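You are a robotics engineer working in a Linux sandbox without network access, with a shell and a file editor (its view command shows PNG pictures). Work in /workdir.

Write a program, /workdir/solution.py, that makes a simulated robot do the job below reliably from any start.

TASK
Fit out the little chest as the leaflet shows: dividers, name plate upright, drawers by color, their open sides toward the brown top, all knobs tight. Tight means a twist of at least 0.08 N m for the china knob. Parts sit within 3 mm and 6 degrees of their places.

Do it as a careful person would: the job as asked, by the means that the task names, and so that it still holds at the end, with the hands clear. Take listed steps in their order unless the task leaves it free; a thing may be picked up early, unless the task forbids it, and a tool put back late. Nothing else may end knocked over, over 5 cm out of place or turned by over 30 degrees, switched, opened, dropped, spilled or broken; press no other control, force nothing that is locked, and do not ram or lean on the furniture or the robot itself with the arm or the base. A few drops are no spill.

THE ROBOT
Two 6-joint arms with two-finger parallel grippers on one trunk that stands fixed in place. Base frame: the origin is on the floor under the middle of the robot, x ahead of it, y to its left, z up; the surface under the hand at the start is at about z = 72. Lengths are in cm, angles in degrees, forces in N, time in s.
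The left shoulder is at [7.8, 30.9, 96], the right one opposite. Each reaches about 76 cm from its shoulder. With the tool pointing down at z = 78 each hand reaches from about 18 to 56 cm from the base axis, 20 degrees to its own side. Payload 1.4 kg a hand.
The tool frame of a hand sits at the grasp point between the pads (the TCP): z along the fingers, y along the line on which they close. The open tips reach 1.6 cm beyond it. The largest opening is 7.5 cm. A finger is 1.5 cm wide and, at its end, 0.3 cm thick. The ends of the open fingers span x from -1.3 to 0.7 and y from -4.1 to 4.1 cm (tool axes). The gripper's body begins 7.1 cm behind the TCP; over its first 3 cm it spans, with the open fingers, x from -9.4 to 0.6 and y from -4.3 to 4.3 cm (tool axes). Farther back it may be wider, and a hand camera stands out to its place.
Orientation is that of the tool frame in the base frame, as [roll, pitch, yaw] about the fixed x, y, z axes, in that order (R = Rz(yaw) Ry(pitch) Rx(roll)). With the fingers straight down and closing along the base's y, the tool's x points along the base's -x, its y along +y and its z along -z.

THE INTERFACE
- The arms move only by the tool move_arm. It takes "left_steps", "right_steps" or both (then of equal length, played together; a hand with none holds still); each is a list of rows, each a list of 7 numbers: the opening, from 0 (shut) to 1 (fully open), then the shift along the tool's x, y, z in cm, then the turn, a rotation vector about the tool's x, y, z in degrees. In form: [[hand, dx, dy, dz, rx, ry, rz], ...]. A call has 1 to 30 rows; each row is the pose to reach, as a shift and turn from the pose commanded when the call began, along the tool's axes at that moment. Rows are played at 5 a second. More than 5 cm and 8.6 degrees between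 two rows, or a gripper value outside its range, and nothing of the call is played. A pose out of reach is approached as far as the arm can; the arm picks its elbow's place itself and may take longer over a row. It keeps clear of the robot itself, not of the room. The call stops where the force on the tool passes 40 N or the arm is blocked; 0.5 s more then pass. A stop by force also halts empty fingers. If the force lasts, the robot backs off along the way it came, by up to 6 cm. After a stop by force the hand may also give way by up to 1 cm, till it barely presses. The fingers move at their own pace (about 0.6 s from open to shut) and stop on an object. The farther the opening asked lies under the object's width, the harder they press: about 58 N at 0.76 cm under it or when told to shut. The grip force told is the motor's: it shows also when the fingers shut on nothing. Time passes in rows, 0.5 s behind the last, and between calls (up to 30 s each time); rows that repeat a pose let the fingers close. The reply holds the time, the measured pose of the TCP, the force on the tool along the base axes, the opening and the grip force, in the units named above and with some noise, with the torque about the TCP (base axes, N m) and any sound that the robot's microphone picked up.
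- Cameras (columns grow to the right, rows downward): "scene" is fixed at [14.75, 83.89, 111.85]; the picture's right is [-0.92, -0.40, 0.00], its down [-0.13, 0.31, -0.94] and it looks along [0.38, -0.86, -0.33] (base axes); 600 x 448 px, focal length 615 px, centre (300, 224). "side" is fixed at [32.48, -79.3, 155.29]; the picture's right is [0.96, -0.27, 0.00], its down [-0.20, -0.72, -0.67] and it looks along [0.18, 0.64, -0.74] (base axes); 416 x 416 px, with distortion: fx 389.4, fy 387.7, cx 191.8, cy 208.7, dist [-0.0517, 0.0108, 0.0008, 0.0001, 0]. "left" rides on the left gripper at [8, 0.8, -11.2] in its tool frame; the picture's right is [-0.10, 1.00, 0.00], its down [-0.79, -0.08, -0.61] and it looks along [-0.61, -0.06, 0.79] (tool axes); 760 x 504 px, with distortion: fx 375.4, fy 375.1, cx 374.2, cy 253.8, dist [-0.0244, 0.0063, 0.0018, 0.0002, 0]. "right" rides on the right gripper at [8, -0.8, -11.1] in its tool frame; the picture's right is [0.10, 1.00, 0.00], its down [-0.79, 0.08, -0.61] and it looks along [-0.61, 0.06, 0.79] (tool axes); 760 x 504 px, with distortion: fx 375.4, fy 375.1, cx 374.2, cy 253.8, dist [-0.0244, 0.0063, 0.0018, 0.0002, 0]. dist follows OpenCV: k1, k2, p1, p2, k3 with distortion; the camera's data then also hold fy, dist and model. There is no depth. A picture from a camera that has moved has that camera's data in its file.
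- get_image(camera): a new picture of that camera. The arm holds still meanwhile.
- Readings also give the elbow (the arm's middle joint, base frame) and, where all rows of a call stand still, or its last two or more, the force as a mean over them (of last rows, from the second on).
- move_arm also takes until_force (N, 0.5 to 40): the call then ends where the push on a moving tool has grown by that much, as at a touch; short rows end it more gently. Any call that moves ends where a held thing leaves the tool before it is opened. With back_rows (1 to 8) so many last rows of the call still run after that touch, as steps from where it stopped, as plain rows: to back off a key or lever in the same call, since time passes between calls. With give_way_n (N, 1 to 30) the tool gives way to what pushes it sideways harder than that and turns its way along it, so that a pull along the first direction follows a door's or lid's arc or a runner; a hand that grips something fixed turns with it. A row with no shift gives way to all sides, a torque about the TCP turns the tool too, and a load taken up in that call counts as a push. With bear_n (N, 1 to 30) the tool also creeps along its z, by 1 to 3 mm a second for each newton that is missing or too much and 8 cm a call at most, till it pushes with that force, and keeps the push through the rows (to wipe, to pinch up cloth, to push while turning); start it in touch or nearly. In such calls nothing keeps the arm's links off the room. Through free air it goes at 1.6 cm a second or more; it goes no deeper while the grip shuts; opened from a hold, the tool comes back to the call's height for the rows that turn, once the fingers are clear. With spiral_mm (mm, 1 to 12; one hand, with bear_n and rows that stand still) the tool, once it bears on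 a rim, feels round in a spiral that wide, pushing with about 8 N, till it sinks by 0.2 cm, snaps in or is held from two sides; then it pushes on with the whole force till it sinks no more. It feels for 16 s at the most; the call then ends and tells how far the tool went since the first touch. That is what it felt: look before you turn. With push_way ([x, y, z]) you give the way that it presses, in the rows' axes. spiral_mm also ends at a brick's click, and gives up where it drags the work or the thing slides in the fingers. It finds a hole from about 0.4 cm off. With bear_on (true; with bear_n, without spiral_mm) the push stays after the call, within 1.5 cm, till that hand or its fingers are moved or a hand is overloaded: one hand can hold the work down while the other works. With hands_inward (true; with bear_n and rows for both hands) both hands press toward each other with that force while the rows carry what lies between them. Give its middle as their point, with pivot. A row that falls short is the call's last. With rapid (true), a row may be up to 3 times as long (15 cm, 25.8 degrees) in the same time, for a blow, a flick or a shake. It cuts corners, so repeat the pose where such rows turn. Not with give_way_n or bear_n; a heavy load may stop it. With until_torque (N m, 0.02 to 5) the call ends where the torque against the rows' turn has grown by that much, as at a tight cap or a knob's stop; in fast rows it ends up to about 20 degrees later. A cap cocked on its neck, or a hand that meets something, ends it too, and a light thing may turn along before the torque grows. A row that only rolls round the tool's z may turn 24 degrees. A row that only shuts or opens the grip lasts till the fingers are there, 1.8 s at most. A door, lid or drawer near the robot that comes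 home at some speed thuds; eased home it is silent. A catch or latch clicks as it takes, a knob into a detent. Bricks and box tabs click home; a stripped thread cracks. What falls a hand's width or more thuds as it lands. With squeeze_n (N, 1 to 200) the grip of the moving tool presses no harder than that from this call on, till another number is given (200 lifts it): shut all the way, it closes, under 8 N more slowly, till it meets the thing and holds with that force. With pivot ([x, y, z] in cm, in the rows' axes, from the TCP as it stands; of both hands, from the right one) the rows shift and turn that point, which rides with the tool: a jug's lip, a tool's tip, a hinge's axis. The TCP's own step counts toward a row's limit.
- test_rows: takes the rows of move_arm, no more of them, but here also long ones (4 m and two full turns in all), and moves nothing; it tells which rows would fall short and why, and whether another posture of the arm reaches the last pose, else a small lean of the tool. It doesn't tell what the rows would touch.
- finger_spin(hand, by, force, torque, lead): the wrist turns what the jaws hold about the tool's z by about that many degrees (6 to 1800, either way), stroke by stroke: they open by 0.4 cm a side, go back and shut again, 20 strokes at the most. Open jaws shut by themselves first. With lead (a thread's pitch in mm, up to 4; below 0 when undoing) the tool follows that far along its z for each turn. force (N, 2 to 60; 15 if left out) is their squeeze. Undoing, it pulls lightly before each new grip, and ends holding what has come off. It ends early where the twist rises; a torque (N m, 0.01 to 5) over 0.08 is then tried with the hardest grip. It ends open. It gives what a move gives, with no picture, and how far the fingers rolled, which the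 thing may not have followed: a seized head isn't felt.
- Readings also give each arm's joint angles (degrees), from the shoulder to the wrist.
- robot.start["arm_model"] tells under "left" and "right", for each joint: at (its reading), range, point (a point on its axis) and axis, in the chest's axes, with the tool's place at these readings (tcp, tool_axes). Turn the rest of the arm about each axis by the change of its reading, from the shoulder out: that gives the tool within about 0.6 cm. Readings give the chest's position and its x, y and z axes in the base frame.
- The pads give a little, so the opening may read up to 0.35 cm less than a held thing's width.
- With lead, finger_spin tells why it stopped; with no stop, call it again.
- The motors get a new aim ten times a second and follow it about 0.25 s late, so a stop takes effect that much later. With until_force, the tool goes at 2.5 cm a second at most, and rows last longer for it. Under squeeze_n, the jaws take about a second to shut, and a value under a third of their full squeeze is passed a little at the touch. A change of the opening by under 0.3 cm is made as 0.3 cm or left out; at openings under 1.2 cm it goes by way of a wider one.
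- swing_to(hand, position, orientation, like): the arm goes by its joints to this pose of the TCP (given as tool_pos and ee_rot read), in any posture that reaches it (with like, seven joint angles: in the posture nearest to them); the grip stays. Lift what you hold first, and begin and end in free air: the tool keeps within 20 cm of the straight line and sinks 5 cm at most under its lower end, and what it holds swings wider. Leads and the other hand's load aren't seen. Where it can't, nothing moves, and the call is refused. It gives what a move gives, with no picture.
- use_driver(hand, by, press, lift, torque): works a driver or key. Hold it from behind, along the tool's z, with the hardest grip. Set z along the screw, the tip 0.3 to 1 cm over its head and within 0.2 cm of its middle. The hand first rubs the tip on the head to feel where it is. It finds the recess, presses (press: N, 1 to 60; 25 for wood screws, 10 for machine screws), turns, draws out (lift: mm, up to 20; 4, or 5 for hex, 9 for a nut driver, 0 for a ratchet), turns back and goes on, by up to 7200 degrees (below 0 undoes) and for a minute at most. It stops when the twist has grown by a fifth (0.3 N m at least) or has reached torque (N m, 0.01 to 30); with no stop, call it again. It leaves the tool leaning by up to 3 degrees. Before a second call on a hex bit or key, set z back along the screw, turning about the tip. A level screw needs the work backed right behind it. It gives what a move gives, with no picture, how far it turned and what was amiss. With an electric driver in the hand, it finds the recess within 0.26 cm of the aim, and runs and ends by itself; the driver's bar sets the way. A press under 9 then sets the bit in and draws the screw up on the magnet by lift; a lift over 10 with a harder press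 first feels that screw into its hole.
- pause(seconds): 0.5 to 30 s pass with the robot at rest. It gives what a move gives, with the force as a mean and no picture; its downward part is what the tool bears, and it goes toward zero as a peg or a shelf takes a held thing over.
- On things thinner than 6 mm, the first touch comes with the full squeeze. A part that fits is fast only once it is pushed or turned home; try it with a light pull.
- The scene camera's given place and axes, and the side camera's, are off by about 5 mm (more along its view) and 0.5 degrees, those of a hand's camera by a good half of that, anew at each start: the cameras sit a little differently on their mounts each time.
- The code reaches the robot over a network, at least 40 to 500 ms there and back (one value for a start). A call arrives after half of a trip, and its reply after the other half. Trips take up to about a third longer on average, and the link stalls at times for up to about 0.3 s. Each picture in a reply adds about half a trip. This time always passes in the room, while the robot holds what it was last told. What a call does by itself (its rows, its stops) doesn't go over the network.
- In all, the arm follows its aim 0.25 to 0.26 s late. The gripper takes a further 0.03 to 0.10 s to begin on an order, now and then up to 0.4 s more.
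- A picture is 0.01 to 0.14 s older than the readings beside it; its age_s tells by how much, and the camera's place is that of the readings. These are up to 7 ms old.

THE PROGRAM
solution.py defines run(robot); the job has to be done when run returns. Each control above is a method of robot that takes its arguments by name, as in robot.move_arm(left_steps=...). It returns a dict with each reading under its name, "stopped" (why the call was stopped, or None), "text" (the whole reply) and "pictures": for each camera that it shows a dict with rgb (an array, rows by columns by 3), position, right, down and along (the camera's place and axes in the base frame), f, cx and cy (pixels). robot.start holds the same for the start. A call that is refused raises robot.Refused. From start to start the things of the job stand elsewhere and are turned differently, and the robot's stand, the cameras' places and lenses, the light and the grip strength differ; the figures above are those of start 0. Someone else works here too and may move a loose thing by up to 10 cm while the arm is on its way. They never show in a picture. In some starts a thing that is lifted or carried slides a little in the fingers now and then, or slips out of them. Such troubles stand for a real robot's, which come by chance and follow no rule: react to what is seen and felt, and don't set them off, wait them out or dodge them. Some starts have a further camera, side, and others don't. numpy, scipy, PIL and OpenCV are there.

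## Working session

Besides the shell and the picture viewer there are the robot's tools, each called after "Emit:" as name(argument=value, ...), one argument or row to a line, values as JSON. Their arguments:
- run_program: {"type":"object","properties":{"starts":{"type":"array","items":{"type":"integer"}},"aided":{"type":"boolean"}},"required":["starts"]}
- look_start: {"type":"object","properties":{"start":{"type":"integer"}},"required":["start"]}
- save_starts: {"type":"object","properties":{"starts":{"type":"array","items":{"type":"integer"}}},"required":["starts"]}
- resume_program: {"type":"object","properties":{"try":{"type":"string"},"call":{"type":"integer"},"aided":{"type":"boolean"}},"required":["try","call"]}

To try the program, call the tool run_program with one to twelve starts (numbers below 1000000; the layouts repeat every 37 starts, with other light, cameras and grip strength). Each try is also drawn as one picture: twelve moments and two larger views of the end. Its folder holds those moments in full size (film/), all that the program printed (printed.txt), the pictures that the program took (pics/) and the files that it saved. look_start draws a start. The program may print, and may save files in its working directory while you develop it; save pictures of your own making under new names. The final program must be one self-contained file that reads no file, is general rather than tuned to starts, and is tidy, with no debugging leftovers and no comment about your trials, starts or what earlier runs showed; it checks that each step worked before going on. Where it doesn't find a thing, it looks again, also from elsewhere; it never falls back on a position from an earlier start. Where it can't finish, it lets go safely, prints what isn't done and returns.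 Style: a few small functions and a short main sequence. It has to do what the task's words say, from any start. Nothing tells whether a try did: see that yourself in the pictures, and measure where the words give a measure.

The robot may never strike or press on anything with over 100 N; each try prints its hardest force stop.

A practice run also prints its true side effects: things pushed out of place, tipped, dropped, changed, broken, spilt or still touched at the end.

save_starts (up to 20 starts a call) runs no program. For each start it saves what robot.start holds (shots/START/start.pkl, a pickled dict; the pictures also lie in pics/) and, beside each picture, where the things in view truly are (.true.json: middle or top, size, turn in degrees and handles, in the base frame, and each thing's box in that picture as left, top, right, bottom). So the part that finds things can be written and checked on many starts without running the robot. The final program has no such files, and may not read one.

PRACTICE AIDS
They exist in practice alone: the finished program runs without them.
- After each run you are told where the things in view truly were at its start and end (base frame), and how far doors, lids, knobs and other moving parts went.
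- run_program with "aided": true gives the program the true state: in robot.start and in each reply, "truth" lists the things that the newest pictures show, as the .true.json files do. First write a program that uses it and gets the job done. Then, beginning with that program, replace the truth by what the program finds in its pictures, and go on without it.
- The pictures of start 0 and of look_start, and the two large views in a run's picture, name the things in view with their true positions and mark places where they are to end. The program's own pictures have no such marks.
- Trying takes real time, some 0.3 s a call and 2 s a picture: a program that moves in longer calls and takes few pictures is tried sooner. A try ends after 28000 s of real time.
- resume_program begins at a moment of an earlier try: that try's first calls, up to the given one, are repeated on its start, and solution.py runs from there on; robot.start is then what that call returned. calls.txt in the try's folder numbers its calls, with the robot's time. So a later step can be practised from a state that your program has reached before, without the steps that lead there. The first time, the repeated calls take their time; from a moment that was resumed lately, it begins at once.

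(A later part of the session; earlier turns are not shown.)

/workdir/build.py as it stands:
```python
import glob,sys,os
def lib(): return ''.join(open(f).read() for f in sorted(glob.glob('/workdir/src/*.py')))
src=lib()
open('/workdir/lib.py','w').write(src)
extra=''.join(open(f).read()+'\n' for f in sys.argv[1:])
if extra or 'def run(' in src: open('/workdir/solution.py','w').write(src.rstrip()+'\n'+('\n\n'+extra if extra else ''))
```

```bash
cd /workdir && cat src/75_look* src/80_handle*
```

```text
# ---------------------------------------------------------------- moving about and looking

TRAVEL = 87.5
CHEST_SPREAD = np.array([0.6, 0.6, 0.12, 0.3 * DEG, 0.3 * DEG, 1.5 * DEG])


def overhead(arm, pose):
    """The pose at the height for travel, drawn in toward the arm's base as far as the reach demands."""
    inward = unit((arm_base(arm.side) - pose)[:3, 3] * [1, 1, 0])
    poses = shift(*np.outer(np.arange(10), inward).T) @ shift(z=max(TRAVEL - pose[2, 3], 0)) @ pose
    return poses[np.minimum(arm.room(poses), 5 * DEG).argmax()]


def rise(arm):
    if arm.tool[2, 3] < TRAVEL - 1.5:
        arm.line(overhead(arm, arm.tool), step=2.5)


def park(arm):
    if norm((arm.tool - rest_pose(arm))[:3, 3]) > 4:
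        rise(arm)
        arm.swing(rest_pose(arm))


def travel(bench, arm, pose):
    """Takes the arm to a pose over the top of all things, with the other arm out of the way."""
    for other in bench.arms:
        if other is not arm:
            park(other)
    rise(arm)
    arm.swing(overhead(arm, pose))
    if pose[2, 3] < TRAVEL:
        arm.line(pose, step=2.5)


def view_options(bench, arm, target, points, *but):
    """Tool poses that show the points round a target, their costs, and the ways from the target to the camera."""
    yaws, pitches, tilts = np.arange(-180, 180, 15) * DEG, np.array([-10, 5, 20, 32]) * DEG, np.array([-20, 0, 20]) * DEG
    poses = np.vstack([viewing_poses(arm, target, distance, yaws, pitches, tilts) for distance in (22, 26, 32)])
    costs = reach_costs(arm, poses, 0) + penalty(poses[:, 2, 3], 83, 84.5)
    poses, costs = poses[np.isfinite(costs)], costs[np.isfinite(costs)]
    eyes = place(poses, arm.mount[:3, 3])
    hidden = 1 - np.mean([uncovered(eyes, point, bench.covers(*but)) for point in points], 0)
    costs += crowding_costs(bench, poses, 0) + 8 * hidden + (norm(eyes - target) - 22) / 4
    return poses, costs + bench.chance.uniform(0, 1, len(costs)), unit(eyes - target)


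def look_closely(bench, part, earlier):
    """Two views of a part from nearby, of which one faces a broad side. They differ from each other and the earlier."""
    points = carry(part.pose, (part.shape.corners + part.shape.middle) / 2)
    choices = []
    for arm in bench.arms:
        poses, costs, ways = view_options(bench, arm, part.middle, points, part)
        costs += sum(8 * np.maximum(0.4 - norm(ways - unit(view.eye - part.middle)), 0) for view in earlier)
        facing = 12 * np.maximum(0.6 - abs(ways @ part.pose[:3, 1]), 0)
        alike = 12 * np.maximum(0.65 - norm(ways[:, None] - ways), 0)
        rolls = arm.solve(poses)[:, 5]
        pairs = (costs + facing)[:, None] + costs + alike + 0.5 * abs(rolls[:, None] - rolls)
        if pairs.size:
            away = norm((arm.tool - part.pose)[:2, 3]) / 30
            choices.append((pairs.min() + away, arm, poses[list(np.unravel_index(pairs.argmin(), pairs.shape))]))
    if not choices:
        return []
    _, arm, poses = min(choices, key=lambda choice: choice[0])
    return [view_from(bench, arm, pose) for pose in poses]


def view_from(bench, arm, pose):
    rise(arm)
    arm.opening = 0.0
    travel(bench, arm, pose)
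    return arm.look()


def view_of(bench, target):
    """A view of a point from wherever that is easiest."""
    options = [(arm, *view_options(bench, arm, target, [target + [0, 0, 4]])[:2]) for arm in bench.arms]
    arm, poses, costs = min(options, key=lambda one: one[2].min(initial=np.inf) + norm(one[0].tool[:3, 3] - target) / 15)
    if not len(poses):
        raise Trouble("no hand can look there")
    return view_from(bench, arm, poses[costs.argmin()])


def search(bench, kind, near):
    """Looks over the table, the ground near a point first, till a loose part of the kind shows."""
    targets = np.c_[*grid(np.arange(22, 72, 11), np.arange(-55, 65, 13), [TABLE + 2])]
    targets = targets[bench.beyond(targets) < 7]
    views = []
    for some in np.array_split(targets[np.argsort(norm(targets - near))], len(targets) // 4):
        for target in some[np.argsort(some[:, 1])]:
            with contextlib.suppress(Trouble):
                views.append(view_of(bench, target))
        find_parts(bench, kind, views[-12:])
        if bench.loose(kind):
            return
    raise Trouble("it isn't in sight")


def settled(bench, kind, pose):
    """The pose, made level where the part stands upright, and with its lowest point on the ground."""
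    off = bench.off_boards(carry(pose, kind.shape.corners))
    even = off.min() > 0.5 or off.max() < -0.5
    if lean_of(pose) < (14 if even or kind.rails or kind is KNOBS else 4) * DEG:
        pose = standing(*place(pose, kind.spot), yaw_of(pose)) @ shift(*-np.array(kind.spot))
    elif kind is KNOBS:
        pose = pose @ turn("z", np.arctan2(pose[2, 1], pose[2, 0]))
    lowest = carry(pose, kind.shape.points)[:, 2].min()
    level = BOARD if (off.max() < 0 if even else lowest > (TABLE + BOARD) / 2) else TABLE
    return shift(z=level - lowest) @ pose


def locate(bench, kind, part=None):
    """Makes sure from nearby where a loose part of the kind is and which way round. If it is gone, searches it."""
    near, earlier = bench.chest.middle, []
    for attempt in range(5):
        if not bench.loose(kind):
            search(bench, kind, near)
        if part not in bench.parts:
            part = min(bench.loose(kind), key=lambda one: norm(one.middle - near) + 20 * one.tries)
        part.tries += 1
        views, near = look_closely(bench, part, earlier), part.middle
        earlier += views
        bench.parts.remove(part)
        fit = recognize(bench, kind, place(part.pose, kind.spot), views, [part.pose] if views else [])
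        vote = direction_vote(kind, fit.pose, views, bench.covers())
        expected = norm(place(fit.pose, kind.shape.middle) - near) < 1
        if fit.quality > CLEAR - 0.07 * expected - 0.03 * attempt and abs(vote) > 1.1 - 0.15 * attempt:
            part.pose = settled(bench, kind, fit.pose @ turn("z", np.pi * (vote < 0)))
            bench.parts.append(part)
            return part
        find_parts(bench, kind, views)
    raise Trouble("it can't be made out")


def see_chest(bench, view):
    """Updates the chest's pose from a view, also if it has been moved. The parts in it, which have some play,
    only guide the fit. As it has many like edges side by side, the fit is tried again from steps aside."""
    whole = filled(CHEST, [(part.seat, part.kind.shape) for part in bench.fitted()])
    covers = bench.covers(bench.chest, *bench.fitted())

    def best_of(poses, fits):
        levels = standing(poses[:, 0, 3], poses[:, 1, 3], TABLE, yaw_of(poses))
        fits += [fit_shape(whole, pose, view, CHEST_SPREAD, (9, 5, 3), covers, axes=pose @ shift(z=RIM)) for pose in levels]
        return max(fits, key=lambda fit: fit.evidence - 4 * fit.strain)

    def climb(fit):
        steps = np.arange(-4.5, 5)
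        for _ in range(3):
            first = fit.pose
            for aside in (shift(x=0.27 * steps), shift(y=0.27 * steps), turn("z", steps[::3] * DEG)):
                fit = best_of(fit.pose @ aside, [fit])
            if norm((fit.pose - first)[:3, 3]) < 0.2:
                break
        return fit

    rough = climb(best_of(bench.chest.pose[None], []))
    if rough.quality < 0.6:
        turns = bench.chest.pose @ turn("z", np.arange(-60, 61, 3) * DEG)
        scans = sorted((scan(whole, pose, view, 11, covers) for pose in turns), key=lambda found: -found[0])
        rough = climb(best_of(np.array([pose for _, pose in scans[:5]]), [rough]))
    fit = fit_shape(hidden_by(whole, CHEST), rough.pose, view, CHEST_SPREAD / [15, 15, 2, 1, 1, 3], (3, 2), covers)
    if fit.quality < 0.45:
        raise Trouble("the chest isn't where it was")
    bench.move_chest(fit.pose)
    return fit.quality


# ---------------------------------------------------------------- taking and setting down

SNUG = np.array([0.2, 0.05, 0.2, 0.8 * DEG, 1.2 * DEG, 0.5 * DEG])


class Hold:
    """A part in a hand. `inner` is its pose in the tool's axes, `seat` its goal in the chest's.
    `drift` tells how the soft arm gives way sideways as it presses the part down."""

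    def __init__(self, bench, part, move):
        self.bench, self.part, self.move, self.arm = bench, part, move, move.arm
        self.seat = invert(bench.chest.pose) @ move.goal
        planned = invert(move.grip.pose) if part.kind.rails else invert(move.tool) @ move.part
        off = to_twist(invert(self.arm.tool) @ part.pose @ invert(planned))
        self.inner = self.grasped = from_twist(off * [1, 0, 1, 0, 1, 0]) @ planned
        self.drift = np.zeros(3)

    @property
    def lost(self):
        return self.arm.gap < max(self.move.grip.width - 1.2, 0.15)

    def tools(self, poses):
        return poses @ invert(self.inner)

    def at(self, offsets):
        """The tool poses that hold the part at these offsets from its seat."""
        return self.tools(self.bench.chest.pose @ self.seat @ offsets)

    @property
    def offset(self):
        return invert(self.bench.chest.pose @ self.seat) @ self.arm.tool @ self.inner

    def fit(self, view, inners, anchor=None, spread=SNUG):
        tool = self.arm.tool
        fits = [fit_shape(self.part.kind.shape, tool @ inner, view, spread, (6, 4, 3, 2), axes=tool @ PADS,
                          anchor=None if anchor is None else tool @ anchor) for inner in inners]
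        return max(fits, key=lambda fit: fit.evidence)

    def fit_slid(self, view):
        """The best fit among all ways in which the part may have slid between the pads."""
        x, z, pitch = grid(np.arange(-3, 4) * 0.3, [-0.3, 0.1, 0.5, 0.9], np.arange(-24, 25, 6) * DEG)
        return self.fit(view, PADS @ shift(x, 0, z) @ turn("y", pitch) @ invert(PADS) @ self.grasped)

    def see_part(self, view):
        """Updates the part's pose in the hand. It may have shifted there, or lined up with leaning pads."""
        if self.lost:
            raise Trouble("it has slipped out")
        spread = SNUG * [1, 1, 1, 1, 0.2 if self.part.kind.rails else 1, 1]
        lean = to_twist(invert(self.move.grip.pose) @ invert(self.grasped))[3]
        shifts = shift(*grid([-0.5, -0.25, 0, 0.25, 0.5], [0], [0, 0.4]))
        fit = self.fit(view, [self.inner, *shifts @ self.grasped], self.grasped, spread)
        if abs(lean) > 3 * DEG:
            lined_up = self.fit(view, PADS @ turn("x", lean * np.array([0.5, 1])) @ invert(PADS) @ self.grasped)
            if lined_up.quality > fit.quality:
                fit, self.grasped = lined_up, invert(self.arm.tool) @ lined_up.pose
        if fit.quality < CLEAR:
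            slid = self.fit_slid(view)
            if slid.quality > max(fit.quality + 0.15, 0.8):
                fit, self.grasped = slid, invert(self.arm.tool) @ slid.pose
        if fit.quality > 0.6:
            self.inner = invert(self.arm.tool) @ fit.pose
        self.part.pose = self.arm.tool @ self.inner

    def see_from_side(self):
        """The hand's own camera sees a divider edge-on, so the other hand's tells how it is tilted."""
        other = next(arm for arm in self.bench.arms if arm is not self.arm)
        travel(self.bench, self.arm, pointing_down(36, 4 * self.arm.side, 89, 0, 10 * DEG))
        other.opening = 0.0
        other.swing(pointing_down(35, 15 * other.side, 97, -70 * other.side * DEG, 40 * DEG))
        fit = self.fit_slid(other.look())
        inner = invert(self.arm.tool) @ fit.pose
        change = to_twist(invert(self.grasped) @ inner)
        if fit.quality > DOUBTFUL and (abs(change[4]) > 1.2 * DEG or norm(change[:3]) > 0.6):
            self.inner = self.grasped = inner

    def look(self, hovering=True):
        """Looks at the chest and, unless that hides it, at the part in the hand."""
        view = self.arm.look()
        self.part.pose = self.arm.tool @ self.inner
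        if hovering:
            self.see_part(view)
        see_chest(self.bench, view)
        if self.part.kind is KNOBS and hovering:
            self.seat[:3, 3] = place(invert(self.bench.chest.pose) @ see_front(self, view).pose, (0, 0, 5.2))
        return view

    def hover(self, offset):
        """Brings the part to an offset from its seat, by sight."""
        for wobble in (False, True):
            self.arm.line(self.at(offset), wobble=wobble)
            self.look()

    def feel(self, offsets):
        """Feels for the seat by way of the offsets, aiming against the drift that earlier tries had."""
        self.arm.shake(self.at(shift(*-self.drift) @ offsets))
        self.look(hovering=False)
        self.drift = np.clip(self.drift + [*0.7 * (self.offset - offsets[-1])[:2, 3], 0.07], -0.4, 0.4)

    def sink(self, *heights):
        """Lowers the part to these heights over its seat, one by one. Tells whether it followed."""
        for height in heights:
            self.arm.shake(self.at(shift(z=np.linspace(self.offset[2, 3], height, 9))))
            if self.offset[2, 3] > height + 0.9:
                return False
        return True

    def let_go(self, margin=0.6):
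        self.part.pose = self.arm.tool @ self.inner
        self.arm.set_gap(self.move.grip.width + 2 * margin, rows=4)
        self.bench.hold = None
        self.arm.line(self.arm.tool @ shift(z=-5), step=1.5)


def sight_again(bench, part, view, radius):
    """Updates the pose of a part that the hand is nearing."""
    if part is bench.chest:
        return see_chest(bench, view)
    covers = bench.covers(part)
    fits = [fit_upright(part.shape, pose, view, (0.8, 0.15, 4 if part.kind.rails else 1.5, 4), covers)
            for pose in (part.pose, scan(part.shape, part.pose, view, radius, covers)[1])]
    fit = max(fits, key=lambda fit: fit.evidence)
    quality = fit.quality * paint_match(part.kind, fit.pose, [view], covers)
    old, new = place(part.pose, part.kind.spot), place(fit.pose, part.kind.spot)
    if quality > (0.33 if norm(new - old) < 0.7 else DOUBTFUL):
        part.pose = standing(*new, yaw_of(fit.pose @ invert(part.pose))) @ shift(*-old) @ part.pose
    elif quality < 0.25 and view.shows(carry(part.pose, part.shape.points), covers).mean() > 0.7:
        raise Trouble("it isn't where it was")


def grasp(bench, part, move):
    """Closes the fingers on a part, with two looks on the way down."""
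    arm, grip = move.arm, invert(move.part) @ move.tool
    part.pose = move.part
    rise(arm)
    arm.reset_aim()
    arm.opening = min((move.grip.width + 2 * MARGIN) / FULL_GAP, 1)
    travel(bench, arm, move.tool @ shift(z=-6))
    sight_again(bench, part, arm.look(), 2)
    if norm((part.pose - move.part)[:3, 3]) > 2.5:
        raise Trouble("it has been moved")
    arm.line(part.pose @ grip @ shift(z=-3))
    sight_again(bench, part, arm.look(), 1)
    arm.shake(part.pose @ grip @ shift(z=np.interp(np.arange(16), [0, 9], [-2.7, 0.1])))
    arm.failed.append(move.tool)
    if norm((arm.tool - part.pose @ grip)[:3, 3]) > 1.2:
        raise Trouble("the fingers met something")
    arm.set_gap(0, rows=5, squeeze_n=200)
    if not -0.45 < arm.gap - move.grip.width < (0.5 if move.final and not part.kind.rails else 1.2) or arm.gap < 0.15:
        raise Trouble("the fingers didn't close on it")
    arm.failed.pop()


def pick_up(bench, part, move):
    grasp(bench, part, move)
    if part.kind.rails and bench.level(part.middle) == BOARD:
        bench.parts.append(Part(Kind("rails", part.kind.rails), part.pose))
    arm, hold = move.arm, Hold(bench, part, move)
    bench.hold = hold
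    overhung = 1.5 - outside(ROBOT_BODY, carry(part.pose, part.kind.shape.points)).min()
    if overhung > 0:
        arm.line(shift(overhung + 0.5, 0, 1) @ arm.tool, step=0.7)
    arm.line(shift(z=2.5) @ arm.tool, step=1)
    rise(arm)
    hold.see_part(arm.look())
    return hold


def set_down(hold, stand):
    arm = hold.arm
    if hold.part.kind.rails:
        hold.see_from_side()
    travel(hold.bench, arm, hold.tools(shift(z=3) @ stand))
    hold.see_part(arm.look())
    arm.shake(hold.tools(shift(z=np.interp(np.arange(16), [0, 9], [2.7, 0.05])) @ stand))
    hold.let_go(MARGIN)


def put_aside(hold):
    """Sets a part down where the hand can do that most easily."""
    bench, arm, part = hold.bench, hold.arm, hold.part
    arm.line(shift(z=3) @ arm.tool)
    stands = free_stands(bench, part, ())
    costs = table_costs(bench, arm, hold.tools(stands), hold.move.grip, part) + 3 * lean_of(stands)
    if np.isfinite(costs).any():
        set_down(hold, stands[costs.argmin()])


def recover(bench):
    """After trouble: sets down what a hand still holds, takes the hands up and looks where the chest is."""
    hold, bench.hold = bench.hold, None
    if hold and hold.lost:
        hold.part.pose = settled(bench, hold.part.kind, hold.arm.tool @ hold.inner)
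    for arm in bench.arms:
        with contextlib.suppress(Trouble):
            if hold and hold.arm is arm and not hold.lost:
                put_aside(hold)
        with contextlib.suppress(Trouble):
            if arm.tool[2, 3] < TRAVEL - 1.5:
                arm.set_gap(arm.gap + 1.5)
                arm.line(arm.tool @ shift(z=-3))
                rise(arm)
        arm.reset_aim()
    with contextlib.suppress(Trouble):
        see_chest(bench, view_of(bench, bench.chest.middle))


def drag_chest(bench, move):
    arm = move.arm
    grasp(bench, bench.chest, move)
    way = blend(bench.chest.pose, move.goal, np.linspace(0, 1, 13)[1:])
    arm.play(arm.spaced(arm.solve(way @ move.grip.pose), 1.2))
    arm.shake(np.tile(move.goal @ move.grip.pose, (10, 1, 1)))
    bench.move_chest(arm.tool @ invert(move.grip.pose))
    arm.set_gap(move.grip.width + 2 * MARGIN, rows=4)
    arm.line(arm.tool @ shift(z=-5))
    see_chest(bench, view_of(bench, bench.chest.middle))


def bring_chest(bench, jobs):
    """Drags the chest to where both arms can work on it, after moving aside what is in the way."""
    tried = []
    for _ in range(7):
        try:
            move = plan_drag(bench, jobs, tried)
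            if move is None:
                return
            way = blend(move.part, move.goal, np.linspace(0, 1, 7))
            blocking = [part for part, blocks in in_the_way(bench, way[None]).items() if blocks[0]]
            for part in blocking:
                tried.append(part)
                part = locate(bench, part.kind, part)
                aside = plan_move(bench, part, move.goal @ dict(jobs)[part.kind], way)
                set_down(pick_up(bench, part, aside), aside.goal)
            if not blocking:
                drag_chest(bench, move)
        except Trouble as trouble:
            print("Moving the chest:", trouble)
            recover(bench)
```

```bash
cd /workdir && cat src/85_fit* src/90_main* dev_log.py
```

```text
# ---------------------------------------------------------------- fitting

THREAD = 0.7
TIGHT = 0.12
SQUEEZE = 20
KNOB_GAP = 4.6
ROLL_END = 106 * DEG


def spiral(rows, radius, heights):
    """Offsets that wind outward and back to the middle, at heights given for parts of the way."""
    parts = np.linspace(0, 1, rows)
    radii = radius * np.interp(parts, [0, 0.25, 0.8, 1], [0, 0.3, 1, 0])
    angles = 0.75 * np.arange(rows)
    return shift(radii * np.cos(angles), radii * np.sin(angles), np.interp(parts, *zip(*heights)))


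def slide_divider(hold):
    """Sets the near end into its groove, then lowers the far end and slides the divider down."""
    arm, half = hold.arm, hold.part.kind.shape.bounds[1, 0]
    rows = np.arange(22)

    def near_end(x, y, z, raised, yaw=0):
        return shift(x - half, y, RIM - FLOOR + z) @ turn("z", yaw) @ turn("y", -raised / half / 2) @ shift(half)

    for attempt in range(6):
        if attempt % 2 == 0:
            hold.see_from_side()
            travel(hold.bench, arm, hold.at(near_end(0, 0, 3.5, 1.5)))
        hold.hover(near_end(0, 0, 1.4, 1.5))
        feeling = 0.25 * np.sin(rows * 2 * np.pi / 9) * (rows < 18)
        hold.feel(near_end(0, feeling, np.interp(rows, [0, 3, 7, 16, 21], [0.9, 0.2, -0.3, -0.6, -1.1]), 1.5))
        _, across, height = place(hold.offset, (-half, 0, 0))
        if height < RIM - FLOOR - 0.4 and abs(across) < 0.14:
            raised = np.interp(rows, [0, 2, 21], [1.5, 1, -0.45])
            arm.shake(hold.at(near_end(-0.2, 0, -1.1, raised, 0.1 / half * np.sin(rows * 2 * np.pi / 7))))
            hold.look(hovering=False)
            if hold.sink(2.4, 1.2, -0.2):
                return
        arm.line(shift(z=RIM - FLOOR + 1.5 - place(hold.offset, (-half, 0, 0))[2]) @ arm.tool, step=1)
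    raise Trouble("it doesn't enter the grooves")


def lower_into(hold, entry, offsets, enough):
    """Hovers over the seat and feels the way down by the offsets, till the part has gone in far enough."""
    travel(hold.bench, hold.arm, hold.at(shift(z=entry + 3.5)))
    for _ in range(5):
        hold.hover(shift(z=entry + 1.6))
        hold.feel(offsets)
        if enough(hold):
            return
        hold.arm.line(shift(z=entry + 1.5 - hold.offset[2, 3]) @ hold.arm.tool, step=1)
    raise Trouble("it doesn't go in")


def slide_drawer(hold):
    """The fingers let go above the other drawers, and it slides down the rest of the way."""
    offsets = spiral(22, 0.2, [(0, 5.3), (0.15, 4.6), (0.35, 3.9), (0.8, 3.6), (1, 3.1)])
    lower_into(hold, 4.3, offsets, lambda hold: hold.offset[2, 3] < 3.8)
    hold.arm.shake(hold.at(shift(z=np.linspace(3.0, 1.0, 10))))


def pin_plate(hold):
    offsets = spiral(44, 0.25, [(0, 1.7), (0.07, 1.0), (0.25, 0.2), (0.8, -0.1), (1, -0.6)])
    twists = turn("z", 1.5 * DEG * np.sin(np.arange(44) * 2 * np.pi / 11) * (np.arange(44) < 38))
    lower_into(hold, 0.75, offsets @ twists, lambda hold: hold.offset[2, 3] < 0.4)


def drawer_under(bench, seat):
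    return min((part for part in bench.fitted() if part.kind in DRAWERS), key=lambda part: norm((part.seat - seat)[:2, 3]))


def see_front(hold, view):
    """Fits the front of the drawer under a knob's seat."""
    drawer = drawer_under(hold.bench, hold.seat)
    spread = np.array([0.15, 0.15, 0.05, 0.3 * DEG, 0.3 * DEG, 2 * DEG])
    return fit_shape(FRONT, drawer.pose, view, spread, (4, 3, 2), hold.bench.covers(drawer, hold.bench.chest))


def caught_stud(hold):
    """Tries the knob with a light pull: on its stud, it takes the drawer along."""
    if hold.offset[2, 3] > 1.4:
        return False
    hold.arm.shake(hold.at(shift(z=np.interp(np.arange(11), [0, 6], [1, 2.7]))))
    view = hold.look(hovering=False)
    lift = height_in_chest(hold.bench, drawer_under(hold.bench, hold.seat), view)
    return lift > max(0.8, hold.offset[2, 3] - THREAD - 0.5)


def start_knob(hold):
    """Sets the knob on its stud, with the wrist wound back, and gives it a first turn."""
    hold.seat = hold.seat @ turn("z", yaws_for(hold.arm, hold.at, -ROLL_END))
    lower_into(hold, 1.0, shift(0.1) @ spiral(44, 0.35, [(0, 2), (0.07, 1.3), (0.25, 0.5), (1, 0.35)]), caught_stud)
    hold.bench.hold = None
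    with contextlib.suppress(Trouble):
        hold.arm.shake(hold.at(shift(z=np.linspace(2.2, 0, 9))))
        turn_knob(hold.arm, hold.at, SQUEEZE)


def yaws_for(arm, tools_at, rolls):
    """The turns about a knob at which the wrist has these rolls. `tools_at` gives tool poses for offsets from it."""
    yaws = np.arange(-180, 180) * DEG
    all_rolls = arm.solve(tools_at(turn("z", yaws)))[:, 5]
    order = np.argsort(all_rolls)
    return np.interp(rolls, all_rolls[order], np.unwrap(yaws[order]))


def rolled(arm, tools_at, end, height):
    """Joint angles that turn the hand about a knob till the wrist has rolled to an end."""
    return arm.solve(tools_at(standing(0, 0, height, yaws_for(arm, tools_at, np.linspace(arm.aim[5], end, 40)))))


def turn_knob(arm, tools_at, squeeze):
    """One stroke of the wrist. Tells whether the twist has stopped it."""
    path = arm.spaced(rolled(arm, tools_at, ROLL_END, -0.4), 2.0, 7.5)[:30]
    return "torque" in (arm.send(path, until_torque=TIGHT, squeeze_n=squeeze) or "")


def regrip(bench, arm, tools_at, squeeze):
    """Winds the open hand back above a knob and closes it on the knob. Tells whether that is there."""
    arm.play(arm.spaced(rolled(arm, tools_at, -ROLL_END, 2.6), 1.2, 18), rapid=True)
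    see_chest(bench, arm.look())
    arm.shake(tools_at(standing(0, 0, np.interp(np.arange(12), [0, 6], [2.4, 0.15]), yaws_for(arm, tools_at, -ROLL_END))))
    arm.set_gap(0, rows=2, squeeze_n=squeeze)
    return 1.9 < arm.gap < 2.6


def tighten_knob(bench, knob):
    """Turns a knob stroke by stroke, till the twist has stopped a stroke and then stops a fresh grip at once."""
    def tools_at(offsets):
        return knob.pose @ offsets @ KNOBS.grips[0].pose

    costs = np.minimum(fitting_costs(bench, knob, knob.pose[None])[0].min((1, 2)), 12)
    arm = bench.arms[np.argmin(costs + [norm(arm.tool[:3, 3] - knob.middle) / 2 for arm in bench.arms])]
    arm.opening = KNOB_GAP / FULL_GAP
    if norm(arm.tool[:2, 3] - knob.middle[:2]) > 3:
        travel(bench, arm, tools_at(standing(0, 0, 4, yaws_for(arm, tools_at, -ROLL_END))))
    stopped, misses = False, 0
    for stroke in range(20):
        squeeze = SQUEEZE + 2 * max(stroke - 13, 0)
        misses = 0 if regrip(bench, arm, tools_at, squeeze) else misses + 1
        stopped_before, stopped = stopped, not misses and turn_knob(arm, tools_at, squeeze)
        arm.set_gap(KNOB_GAP, rows=2)
        if stopped_before and stopped and arm.aim[5] < 45 * DEG - ROLL_END:
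            return arm.line(shift(z=5) @ arm.tool, step=1.5)
        if misses == 3:
            knob.seat = None
            raise Trouble("it isn't on its stud")
    raise Trouble("it doesn't get tight")


def height_in_chest(bench, part, view):
    """How far above its seat a view shows a fitted part. That is not a number if the part doesn't show."""
    shape = FRONT if part.kind in DRAWERS else part.kind.shape
    spread = np.array([0.12, 0.12, 0.2, 1.5 * DEG, 1.5 * DEG, 2 * DEG])
    fits = [fit_shape(shape, part.pose @ shift(z=z), view, spread, (5, 3, 2), bench.covers(part))
            for z in np.arange(0, 4.6, 0.3)]
    fit = max(fits, key=lambda fit: fit.evidence + 0.05 * fit.count * (fit is fits[0]))
    return place(invert(part.pose) @ fit.pose, shape.middle)[2] - shape.middle[2] if fit.quality > 0.45 else np.nan


def press_home(bench, part):
    """Presses a part down with the shut fingertips, beside its middle."""
    top = place(part.pose, (1.5, 0, part.shape.boxes[0, 1, 2] if part.kind in DRAWERS else part.shape.bounds[1, 2]))
    tools = pointing_down(*top, np.arange(0, 360, 15) * DEG, 11 * DEG) @ shift(z=-1.6)
    costs = np.array([reach_costs(arm, tools, 4) for arm in bench.arms])
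    which, way = np.unravel_index(costs.argmin(), costs.shape)
    arm, tool = bench.arms[which], tools[way]
    arm.opening = 0.0
    travel(bench, arm, shift(z=5) @ tool)
    arm.shake(shift(z=np.linspace(4.5, -1.2, 18)) @ tool)
    arm.line(shift(z=6) @ tool)


def check_home(bench, part):
    """Looks whether a fitted part is home, from elsewhere if it doesn't seem so, and then presses it.
    If that doesn't help, it counts as loose again."""
    above = [arm for arm in bench.arms if norm(arm.tool[:2, 3] - part.middle[:2]) < 9]
    for attempt in range(5):
        if attempt in (2, 4):
            press_home(bench, part)
        view = above.pop().look() if above else view_of(bench, part.middle)
        see_chest(bench, view)
        if height_in_chest(bench, part, view) < 0.4 + 0.05 * attempt:
            return
    part.seat = None
    raise Trouble("it isn't home")


# ---------------------------------------------------------------- the job

@dataclass
class Step:
    """A step of the leaflet: its jobs, which are pairs of a kind and a seat, how a part is put in, and what ends it."""
    jobs: list
    insert: Callable
    finish: Callable = check_home


CELLS = [shift(x * CELL_X, y * CELL_Y / 2) for y in (1, -1) for x in (-1, 0, 1)]
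STEPS = [Step([(LONG, shift(z=FLOOR))], slide_divider),
         Step([(SHORT, standing(x * CELL_X / 2, 0, FLOOR, 90 * DEG)) for x in (-1, 1)], slide_divider),
         Step([(NAME_PLATE, shift(0, 6.85, RIM))], pin_plate),
         Step([(kind, shift(z=0.95) @ cell) for kind, cell in zip(DRAWERS, CELLS)], slide_drawer),
         Step([(KNOBS, shift(z=6.15) @ cell) for cell in CELLS], start_knob, tighten_knob)]


def open_jobs(bench, steps=STEPS):
    done = [part.seat for part in bench.fitted() if part.done] if bench else []
    return [(kind, seat) for step in steps for kind, seat in step.jobs if not any(seat is one for one in done)]


def take_stock(arms):
    for arm in arms:
        arm.swing(rest_pose(arm))
    chest, views = calibrate(arms)
    bench = Bench(arms, chest, find_boards(views))
    for kind in KINDS:
        find_parts(bench, kind, views)
    return bench


def fit_part(bench, kind, seat, insert):
    """Brings a part of the kind to its seat, by way of the table if it must be turned or change hands."""
    part = None
    for _ in range(6):
        part = locate(bench, kind, part)
        move = plan_move(bench, part, bench.chest.pose @ seat)
        hold = pick_up(bench, part, move)
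        if move.final:
            insert(hold)
            hold.let_go()
            part.seat, part.pose = seat, bench.chest.pose @ seat
            return part
        set_down(hold, move.goal)
    raise Trouble("it doesn't come to lie so that it can be fitted")


def do_step(bench, step):
    """Tries the step's jobs in turn till all are done."""
    for _ in range(6):
        if not any(part.kind in DRAWERS for part in bench.fitted()):
            bring_chest(bench, open_jobs(bench))
        for kind, seat in open_jobs(bench, [step]):
            try:
                seated = [part for part in bench.fitted() if part.seat is seat]
                part = seated[0] if seated else fit_part(bench, kind, seat, step.insert)
                step.finish(bench, part)
                part.done = True
            except (Trouble, ValueError) as trouble:
                print(f"{kind.name}: {trouble}")
                recover(bench)
        if not open_jobs(bench, [step]):
            return
    raise Trouble("a step can't be finished")


def run(robot):
    arms, bench = [Arm(robot, "right"), Arm(robot, "left")], None
    try:
        bench = take_stock(arms)
        for step in STEPS:
            do_step(bench, step)
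    except (Trouble, ValueError) as trouble:
        print("Stopped:", trouble)
    for arm in arms:
        with contextlib.suppress(Trouble):
            park(arm)
    missing = [kind.name for kind, _ in open_jobs(bench)]
    print("Not done: " + ", ".join(missing) if missing else "The chest is fitted out.")
# development wrapper: logging only
import pickle,time,traceback
np.set_printoptions(precision=2,suppress=True,linewidth=220)
DEV={'n':0,'t':0,'truth':None,'bench':None,'cps':[]}
LOG=[]
import builtins
LOGF=open('log.txt','w')
def say(*a): builtins.print('%d/%ds'%(DEV['n'],DEV['t']),*a,flush=True,file=LOGF)
def print(*a): say('!!',*a); builtins.print('%ds'%DEV['t'],' '.join(map(str,a))[:70])
def tw(p): t=to_twist(p); return np.r_[t[:3],t[3:]/DEG]
class Rec:
    def __init__(s,robot): s.r=robot; s.start=robot.start; s.Refused=robot.Refused; s.last=robot.start
    def __getattr__(s,n):
        def f(**k):
            try: s.last=getattr(s.r,n)(**k)
            except s.Refused as e: say('REFUSED',n,e); raise
            DEV['n']+=1; DEV['t']=s.last.get('time',DEV['t']) or DEV['t']
            if s.last.get('stopped'): say('  stop:',s.last['stopped'][:110])
            for l in s.last.get('text','').split('\n'):
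                if 'sound' in l or 'heard' in l: say('  ',l[:100])
            return s.last
        return f
_look=Arm.look
def look(a,masked=True):
    v=_look(a,masked); p=a.robot.last['pictures'][a.name]; v.n=len(LOG); DEV['truth']=a.robot.last.get('truth')
    b=DEV['bench']
    LOG.append(dict(call=DEV['n'],h=a.name,joints=a.joints,aim=a.aim,gap=a.gap,pic=dict(p,rgb=cv2.imencode('.jpg',p['rgb'],[1,95,cv2.IMWRITE_JPEG_SAMPLING_FACTOR,cv2.IMWRITE_JPEG_SAMPLING_FACTOR_444])[1]),masked=masked,truth=DEV['truth'],fits=[],parts=snapshot(b) if b else None)); return v
Arm.look=look
def snapshot(b): return [(p.kind.name,p.pose,p.seat,p.kind.shape.bounds[1,0]) for p in b.parts]
def note(v,shape,pose): LOG[v.n]['fits'].append(([k for k in 'CHEST LONG_DIVIDER SHORT_DIVIDER PLATE DRAWER FRONT KNOB'.split() if globals()[k] is shape][0],pose))
def tru(part):
    T=[t for t in DEV['truth'] or [] if part.kind.name.split()[0] in t['name']]
    if not T: return ''
    t=min(T,key=lambda t:norm(np.array(t['centre'])-part.middle)); return 'T%s y%d t%d'%(t['centre'],t['yaw'],t['tilt'])
def wrap(owner,name,after=None,before=None):
    d=globals() if owner is None else None
    f=d[name] if d else getattr(owner,name)
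    def g(*a,**k):
        s=before(*a,**k) if before else None
        r=f(*a,**k)
        if after: after(r,s,*a,**k)
        return r
    if d: d[name]=g
    else: setattr(owner,name,g)
def pdesc(p): return '%s %s l%d y%d'%(p.kind.name,p.middle.round(1),lean_of(p.pose)/DEG,yaw_of(p.pose)/DEG)
def mdesc(m,kind):
    g=m.grip.pose; return '%s w%.1f slant%d lean%d roll%d room%d -> %s %s l%d'%(m.arm.name,m.grip.width,round(np.arccos(np.clip(-g[2,2],-1,1))/DEG),round(to_twist(invert(m.part@g)@m.tool)[3]/DEG),m.arm.solve(m.tool)[5]/DEG,m.arm.room(m.tool)/DEG,'SEAT' if m.final else 'stand',m.goal[:2,3].round(1),lean_of(m.goal)/DEG)
LAST={}
wrap(None,'recognize',lambda r,s,*a,**k: LAST.__setitem__('rec',r))
wrap(None,'direction_vote',lambda r,s,kind,pose,views,*a: (say(' close q%.2f vote %.1f pics'%(LAST['rec'].quality,r),[v.n for v in views]),[note(v,kind.shape,pose) for v in views]))
wrap(None,'locate',lambda r,s,*a,**k: say('LOCATE',pdesc(r),tru(r)))
wrap(None,'search',None,lambda b,kind,near: (print('SEARCH',kind.name),_rc(b)))
wrap(None,'plan_move',lambda r,s,b,p,*a: say(' plan',mdesc(r,p.kind)))
wrap(None,'plan_drag',lambda r,s,b,*a: say('DRAG',b.chest.pose[:2,3],round(yaw_of(b.chest.pose)/DEG),r and mdesc(r,FRAME)+' yaw %d'%(yaw_of(r.goal)/DEG)))
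wrap(None,'paint_match',lambda r,s,*a: LAST.__setitem__('pm',r))
wrap(None,'sight_again',lambda r,s,b,p,v,rad: (note(v,p.kind.shape,p.pose),say('  sight #%d'%v.n,(p.pose-s)[:3,3],'paint %.2f'%LAST.get('pm',0))),lambda b,p,v,rad: p.pose)
wrap(None,'grasp',lambda r,s,b,p,m: say('  grasped',tw(invert(p.pose@invert(m.part)@m.tool)@m.arm.tool),'gap',m.arm.gap))
wrap(Hold,'fit',lambda r,s,*a: LAST.setdefault('hq',[]).append(round(r.quality,2)))
wrap(Hold,'see_from_side',lambda r,s,h: say('  SIDE #%d'%(len(LOG)-1),LAST.pop('hq'),tw(invert(s)@LAST['slid'])),lambda h: h.grasped)
wrap(Hold,'fit_slid',lambda r,s,h,v: (LAST.__setitem__('slid',invert(h.arm.tool)@r.pose),note(v,h.part.kind.shape,r.pose)))
wrap(Hold,'sink',lambda r,s,h,*a: say('   sink',r,tw(h.offset),tru(h.part)))
def _rc(b):
    DEV['troubles']=DEV.get('troubles',0)+1
    if DEV['troubles']>globals().get('MAXT',7) or DEV['t']>4800: raise SystemError('too many troubles')
wrap(None,'recover',None,_rc)
def _sp(r,s,h,v,*a): note(v,h.part.kind.shape,h.part.pose); LAST['inhand']='q%s %s'%(np.array(LAST.pop('hq')),tw(invert(PADS)@h.inner@h.move.grip.pose@PADS).round(1)); 
wrap(Hold,'see_part',_sp)
wrap(None,'pick_up',lambda r,s,*a: say('  held #%d'%(len(LOG)-1),LAST['inhand'],'gap',r.arm.gap))
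wrap(None,'see_chest',lambda r,s,b,v: (note(v,CHEST,b.chest.pose),LAST.__setitem__('cq',r),LAST.__setitem__('mv',tw(invert(s)@b.chest.pose)[[0,1,5]].round(1))),lambda b,v: b.chest.pose)
wrap(Hold,'look',lambda r,s,h,hovering=True: say('   #%d'%r.n,'off',tw(h.offset),'cq%.2f'%LAST['cq'],LAST['mv'],LAST['inhand'] if hovering else '',tru(h.part)))
wrap(None,'see_front',lambda r,s,h,v: (note(v,FRONT,r.pose),say('    front q%.2f'%r.quality,tw(invert(drawer_under(h.bench,h.seat).pose)@r.pose)[:3])))
wrap(None,'height_in_chest',lambda r,s,b,p,v: say('  HEIGHT #%d'%v.n,p.kind.name,r and round(r,2),tru(p)))
def _kn(b,t): return Part(KNOBS,t(np.eye(4))@invert(KNOBS.grips[0].pose))
wrap(None,'regrip',lambda r,s,b,a,t,q: say('    regrip #%d'%(len(LOG)-1),'cq%.2f'%LAST['cq'],LAST['mv'],(invert(_kn(b,t).pose)@a.tool@invert(KNOBS.grips[0].pose))[:3,3],'gap',a.gap,tru(_kn(b,t))))
wrap(None,'turn_knob',lambda r,s,a,*_: say('    stroke to %d tz %.2f F %s'%(a.joints[5]/DEG,a.reply[a.name+'_torque'][2],a.reply[a.name+'_force'])))
wrap(None,'press_home',None,lambda b,p: print('PRESS',p.kind.name))
wrap(Hold,'let_go',None,lambda h,*a: say('  let go tz %.2f'%h.arm.reply[h.arm.name+'_torque'][2],h.arm.reply[h.arm.name+'_force']))
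def checkpoint(b,tag):
    DEV['bench']=b; DEV['cps'].append(dict(call=DEV['n'],tag=tag,parts=snapshot(b),boards=b.boards,arms={a.name:(a.errors,a.mount,a.read_mount,a.white,a.opening) for a in b.arms})); say('CP',len(DEV['cps'])-1,tag)
wrap(None,'fit_part',None,lambda b,kind,*a: checkpoint(b,kind.name))
wrap(None,'take_stock',lambda b,*a: (checkpoint(b,'stock'),say('stock',len(b.parts))))
def restore(robot,cp):
    arms=[]
    for h in ('right','left'):
        a=Arm.__new__(Arm); a.robot=robot; a.name=h; a.side=1 if h=='left' else -1
        a.errors,a.mount,a.read_mount,a.white,a.opening=cp['arms'][h]; a.failed=[]
        a.take_reply(robot.pause(seconds=.5)); a.aim=a.joints; a.reset_aim(); arms.append(a)
    b=Bench(arms,cp['parts'][0][1],cp['boards']); K={k.name:k for k in KINDS}
    for n,pose,seat,half in cp['parts'][1:]:
        if seat is not None: seat=min((s for k,s in open_jobs(None)),key=lambda s:abs(s-seat).sum())
        b.parts.append(Part(K[n] if n in K else Kind('rails',(LONG if half>6 else SHORT).rails),pose,seat,seat is not None))
    return b
_run=run
def run(robot):
    robot=Rec(robot); t0=time.time()
    try:
        if 'STATE' in globals():
            b=restore(robot,STATE)
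            [do_step(b,s) for s in STEPS[:globals().get('UPTO',9)] if open_jobs(b,[s])]; [park(a) for a in b.arms]
        else: _run(robot)
    except Exception as e: traceback.print_exc(file=LOGF); print(repr(e))
    finally:
        b=DEV['bench']
        pickle.dump(dict(log=LOG,cps=DEV['cps'],arms={a.name:(a.errors,a.mount,a.read_mount) for a in b.arms} if b else None,white={a.name:a.white for a in b.arms} if b else None),open('data.pkl','wb'))
        print('END real %ds pics %d open %d'%(time.time()-t0,len(LOG),len(open_jobs(b))))
```

```bash
cd /workdir && python build.py dev_log.py && wc -l solution.py && diff -r src src_bak4 && python -c "import solution" && df -h /workdir | tail -1 && du -sh runs && free -m
```

```text
2200 solution.py
/dev/vda        252G  6.3G   75G   8% /
4.5G	runs
               total        used        free      shared  buff/cache   available
Mem:            3984         357        3213          13         642        3627
Swap:              0           0           0
```

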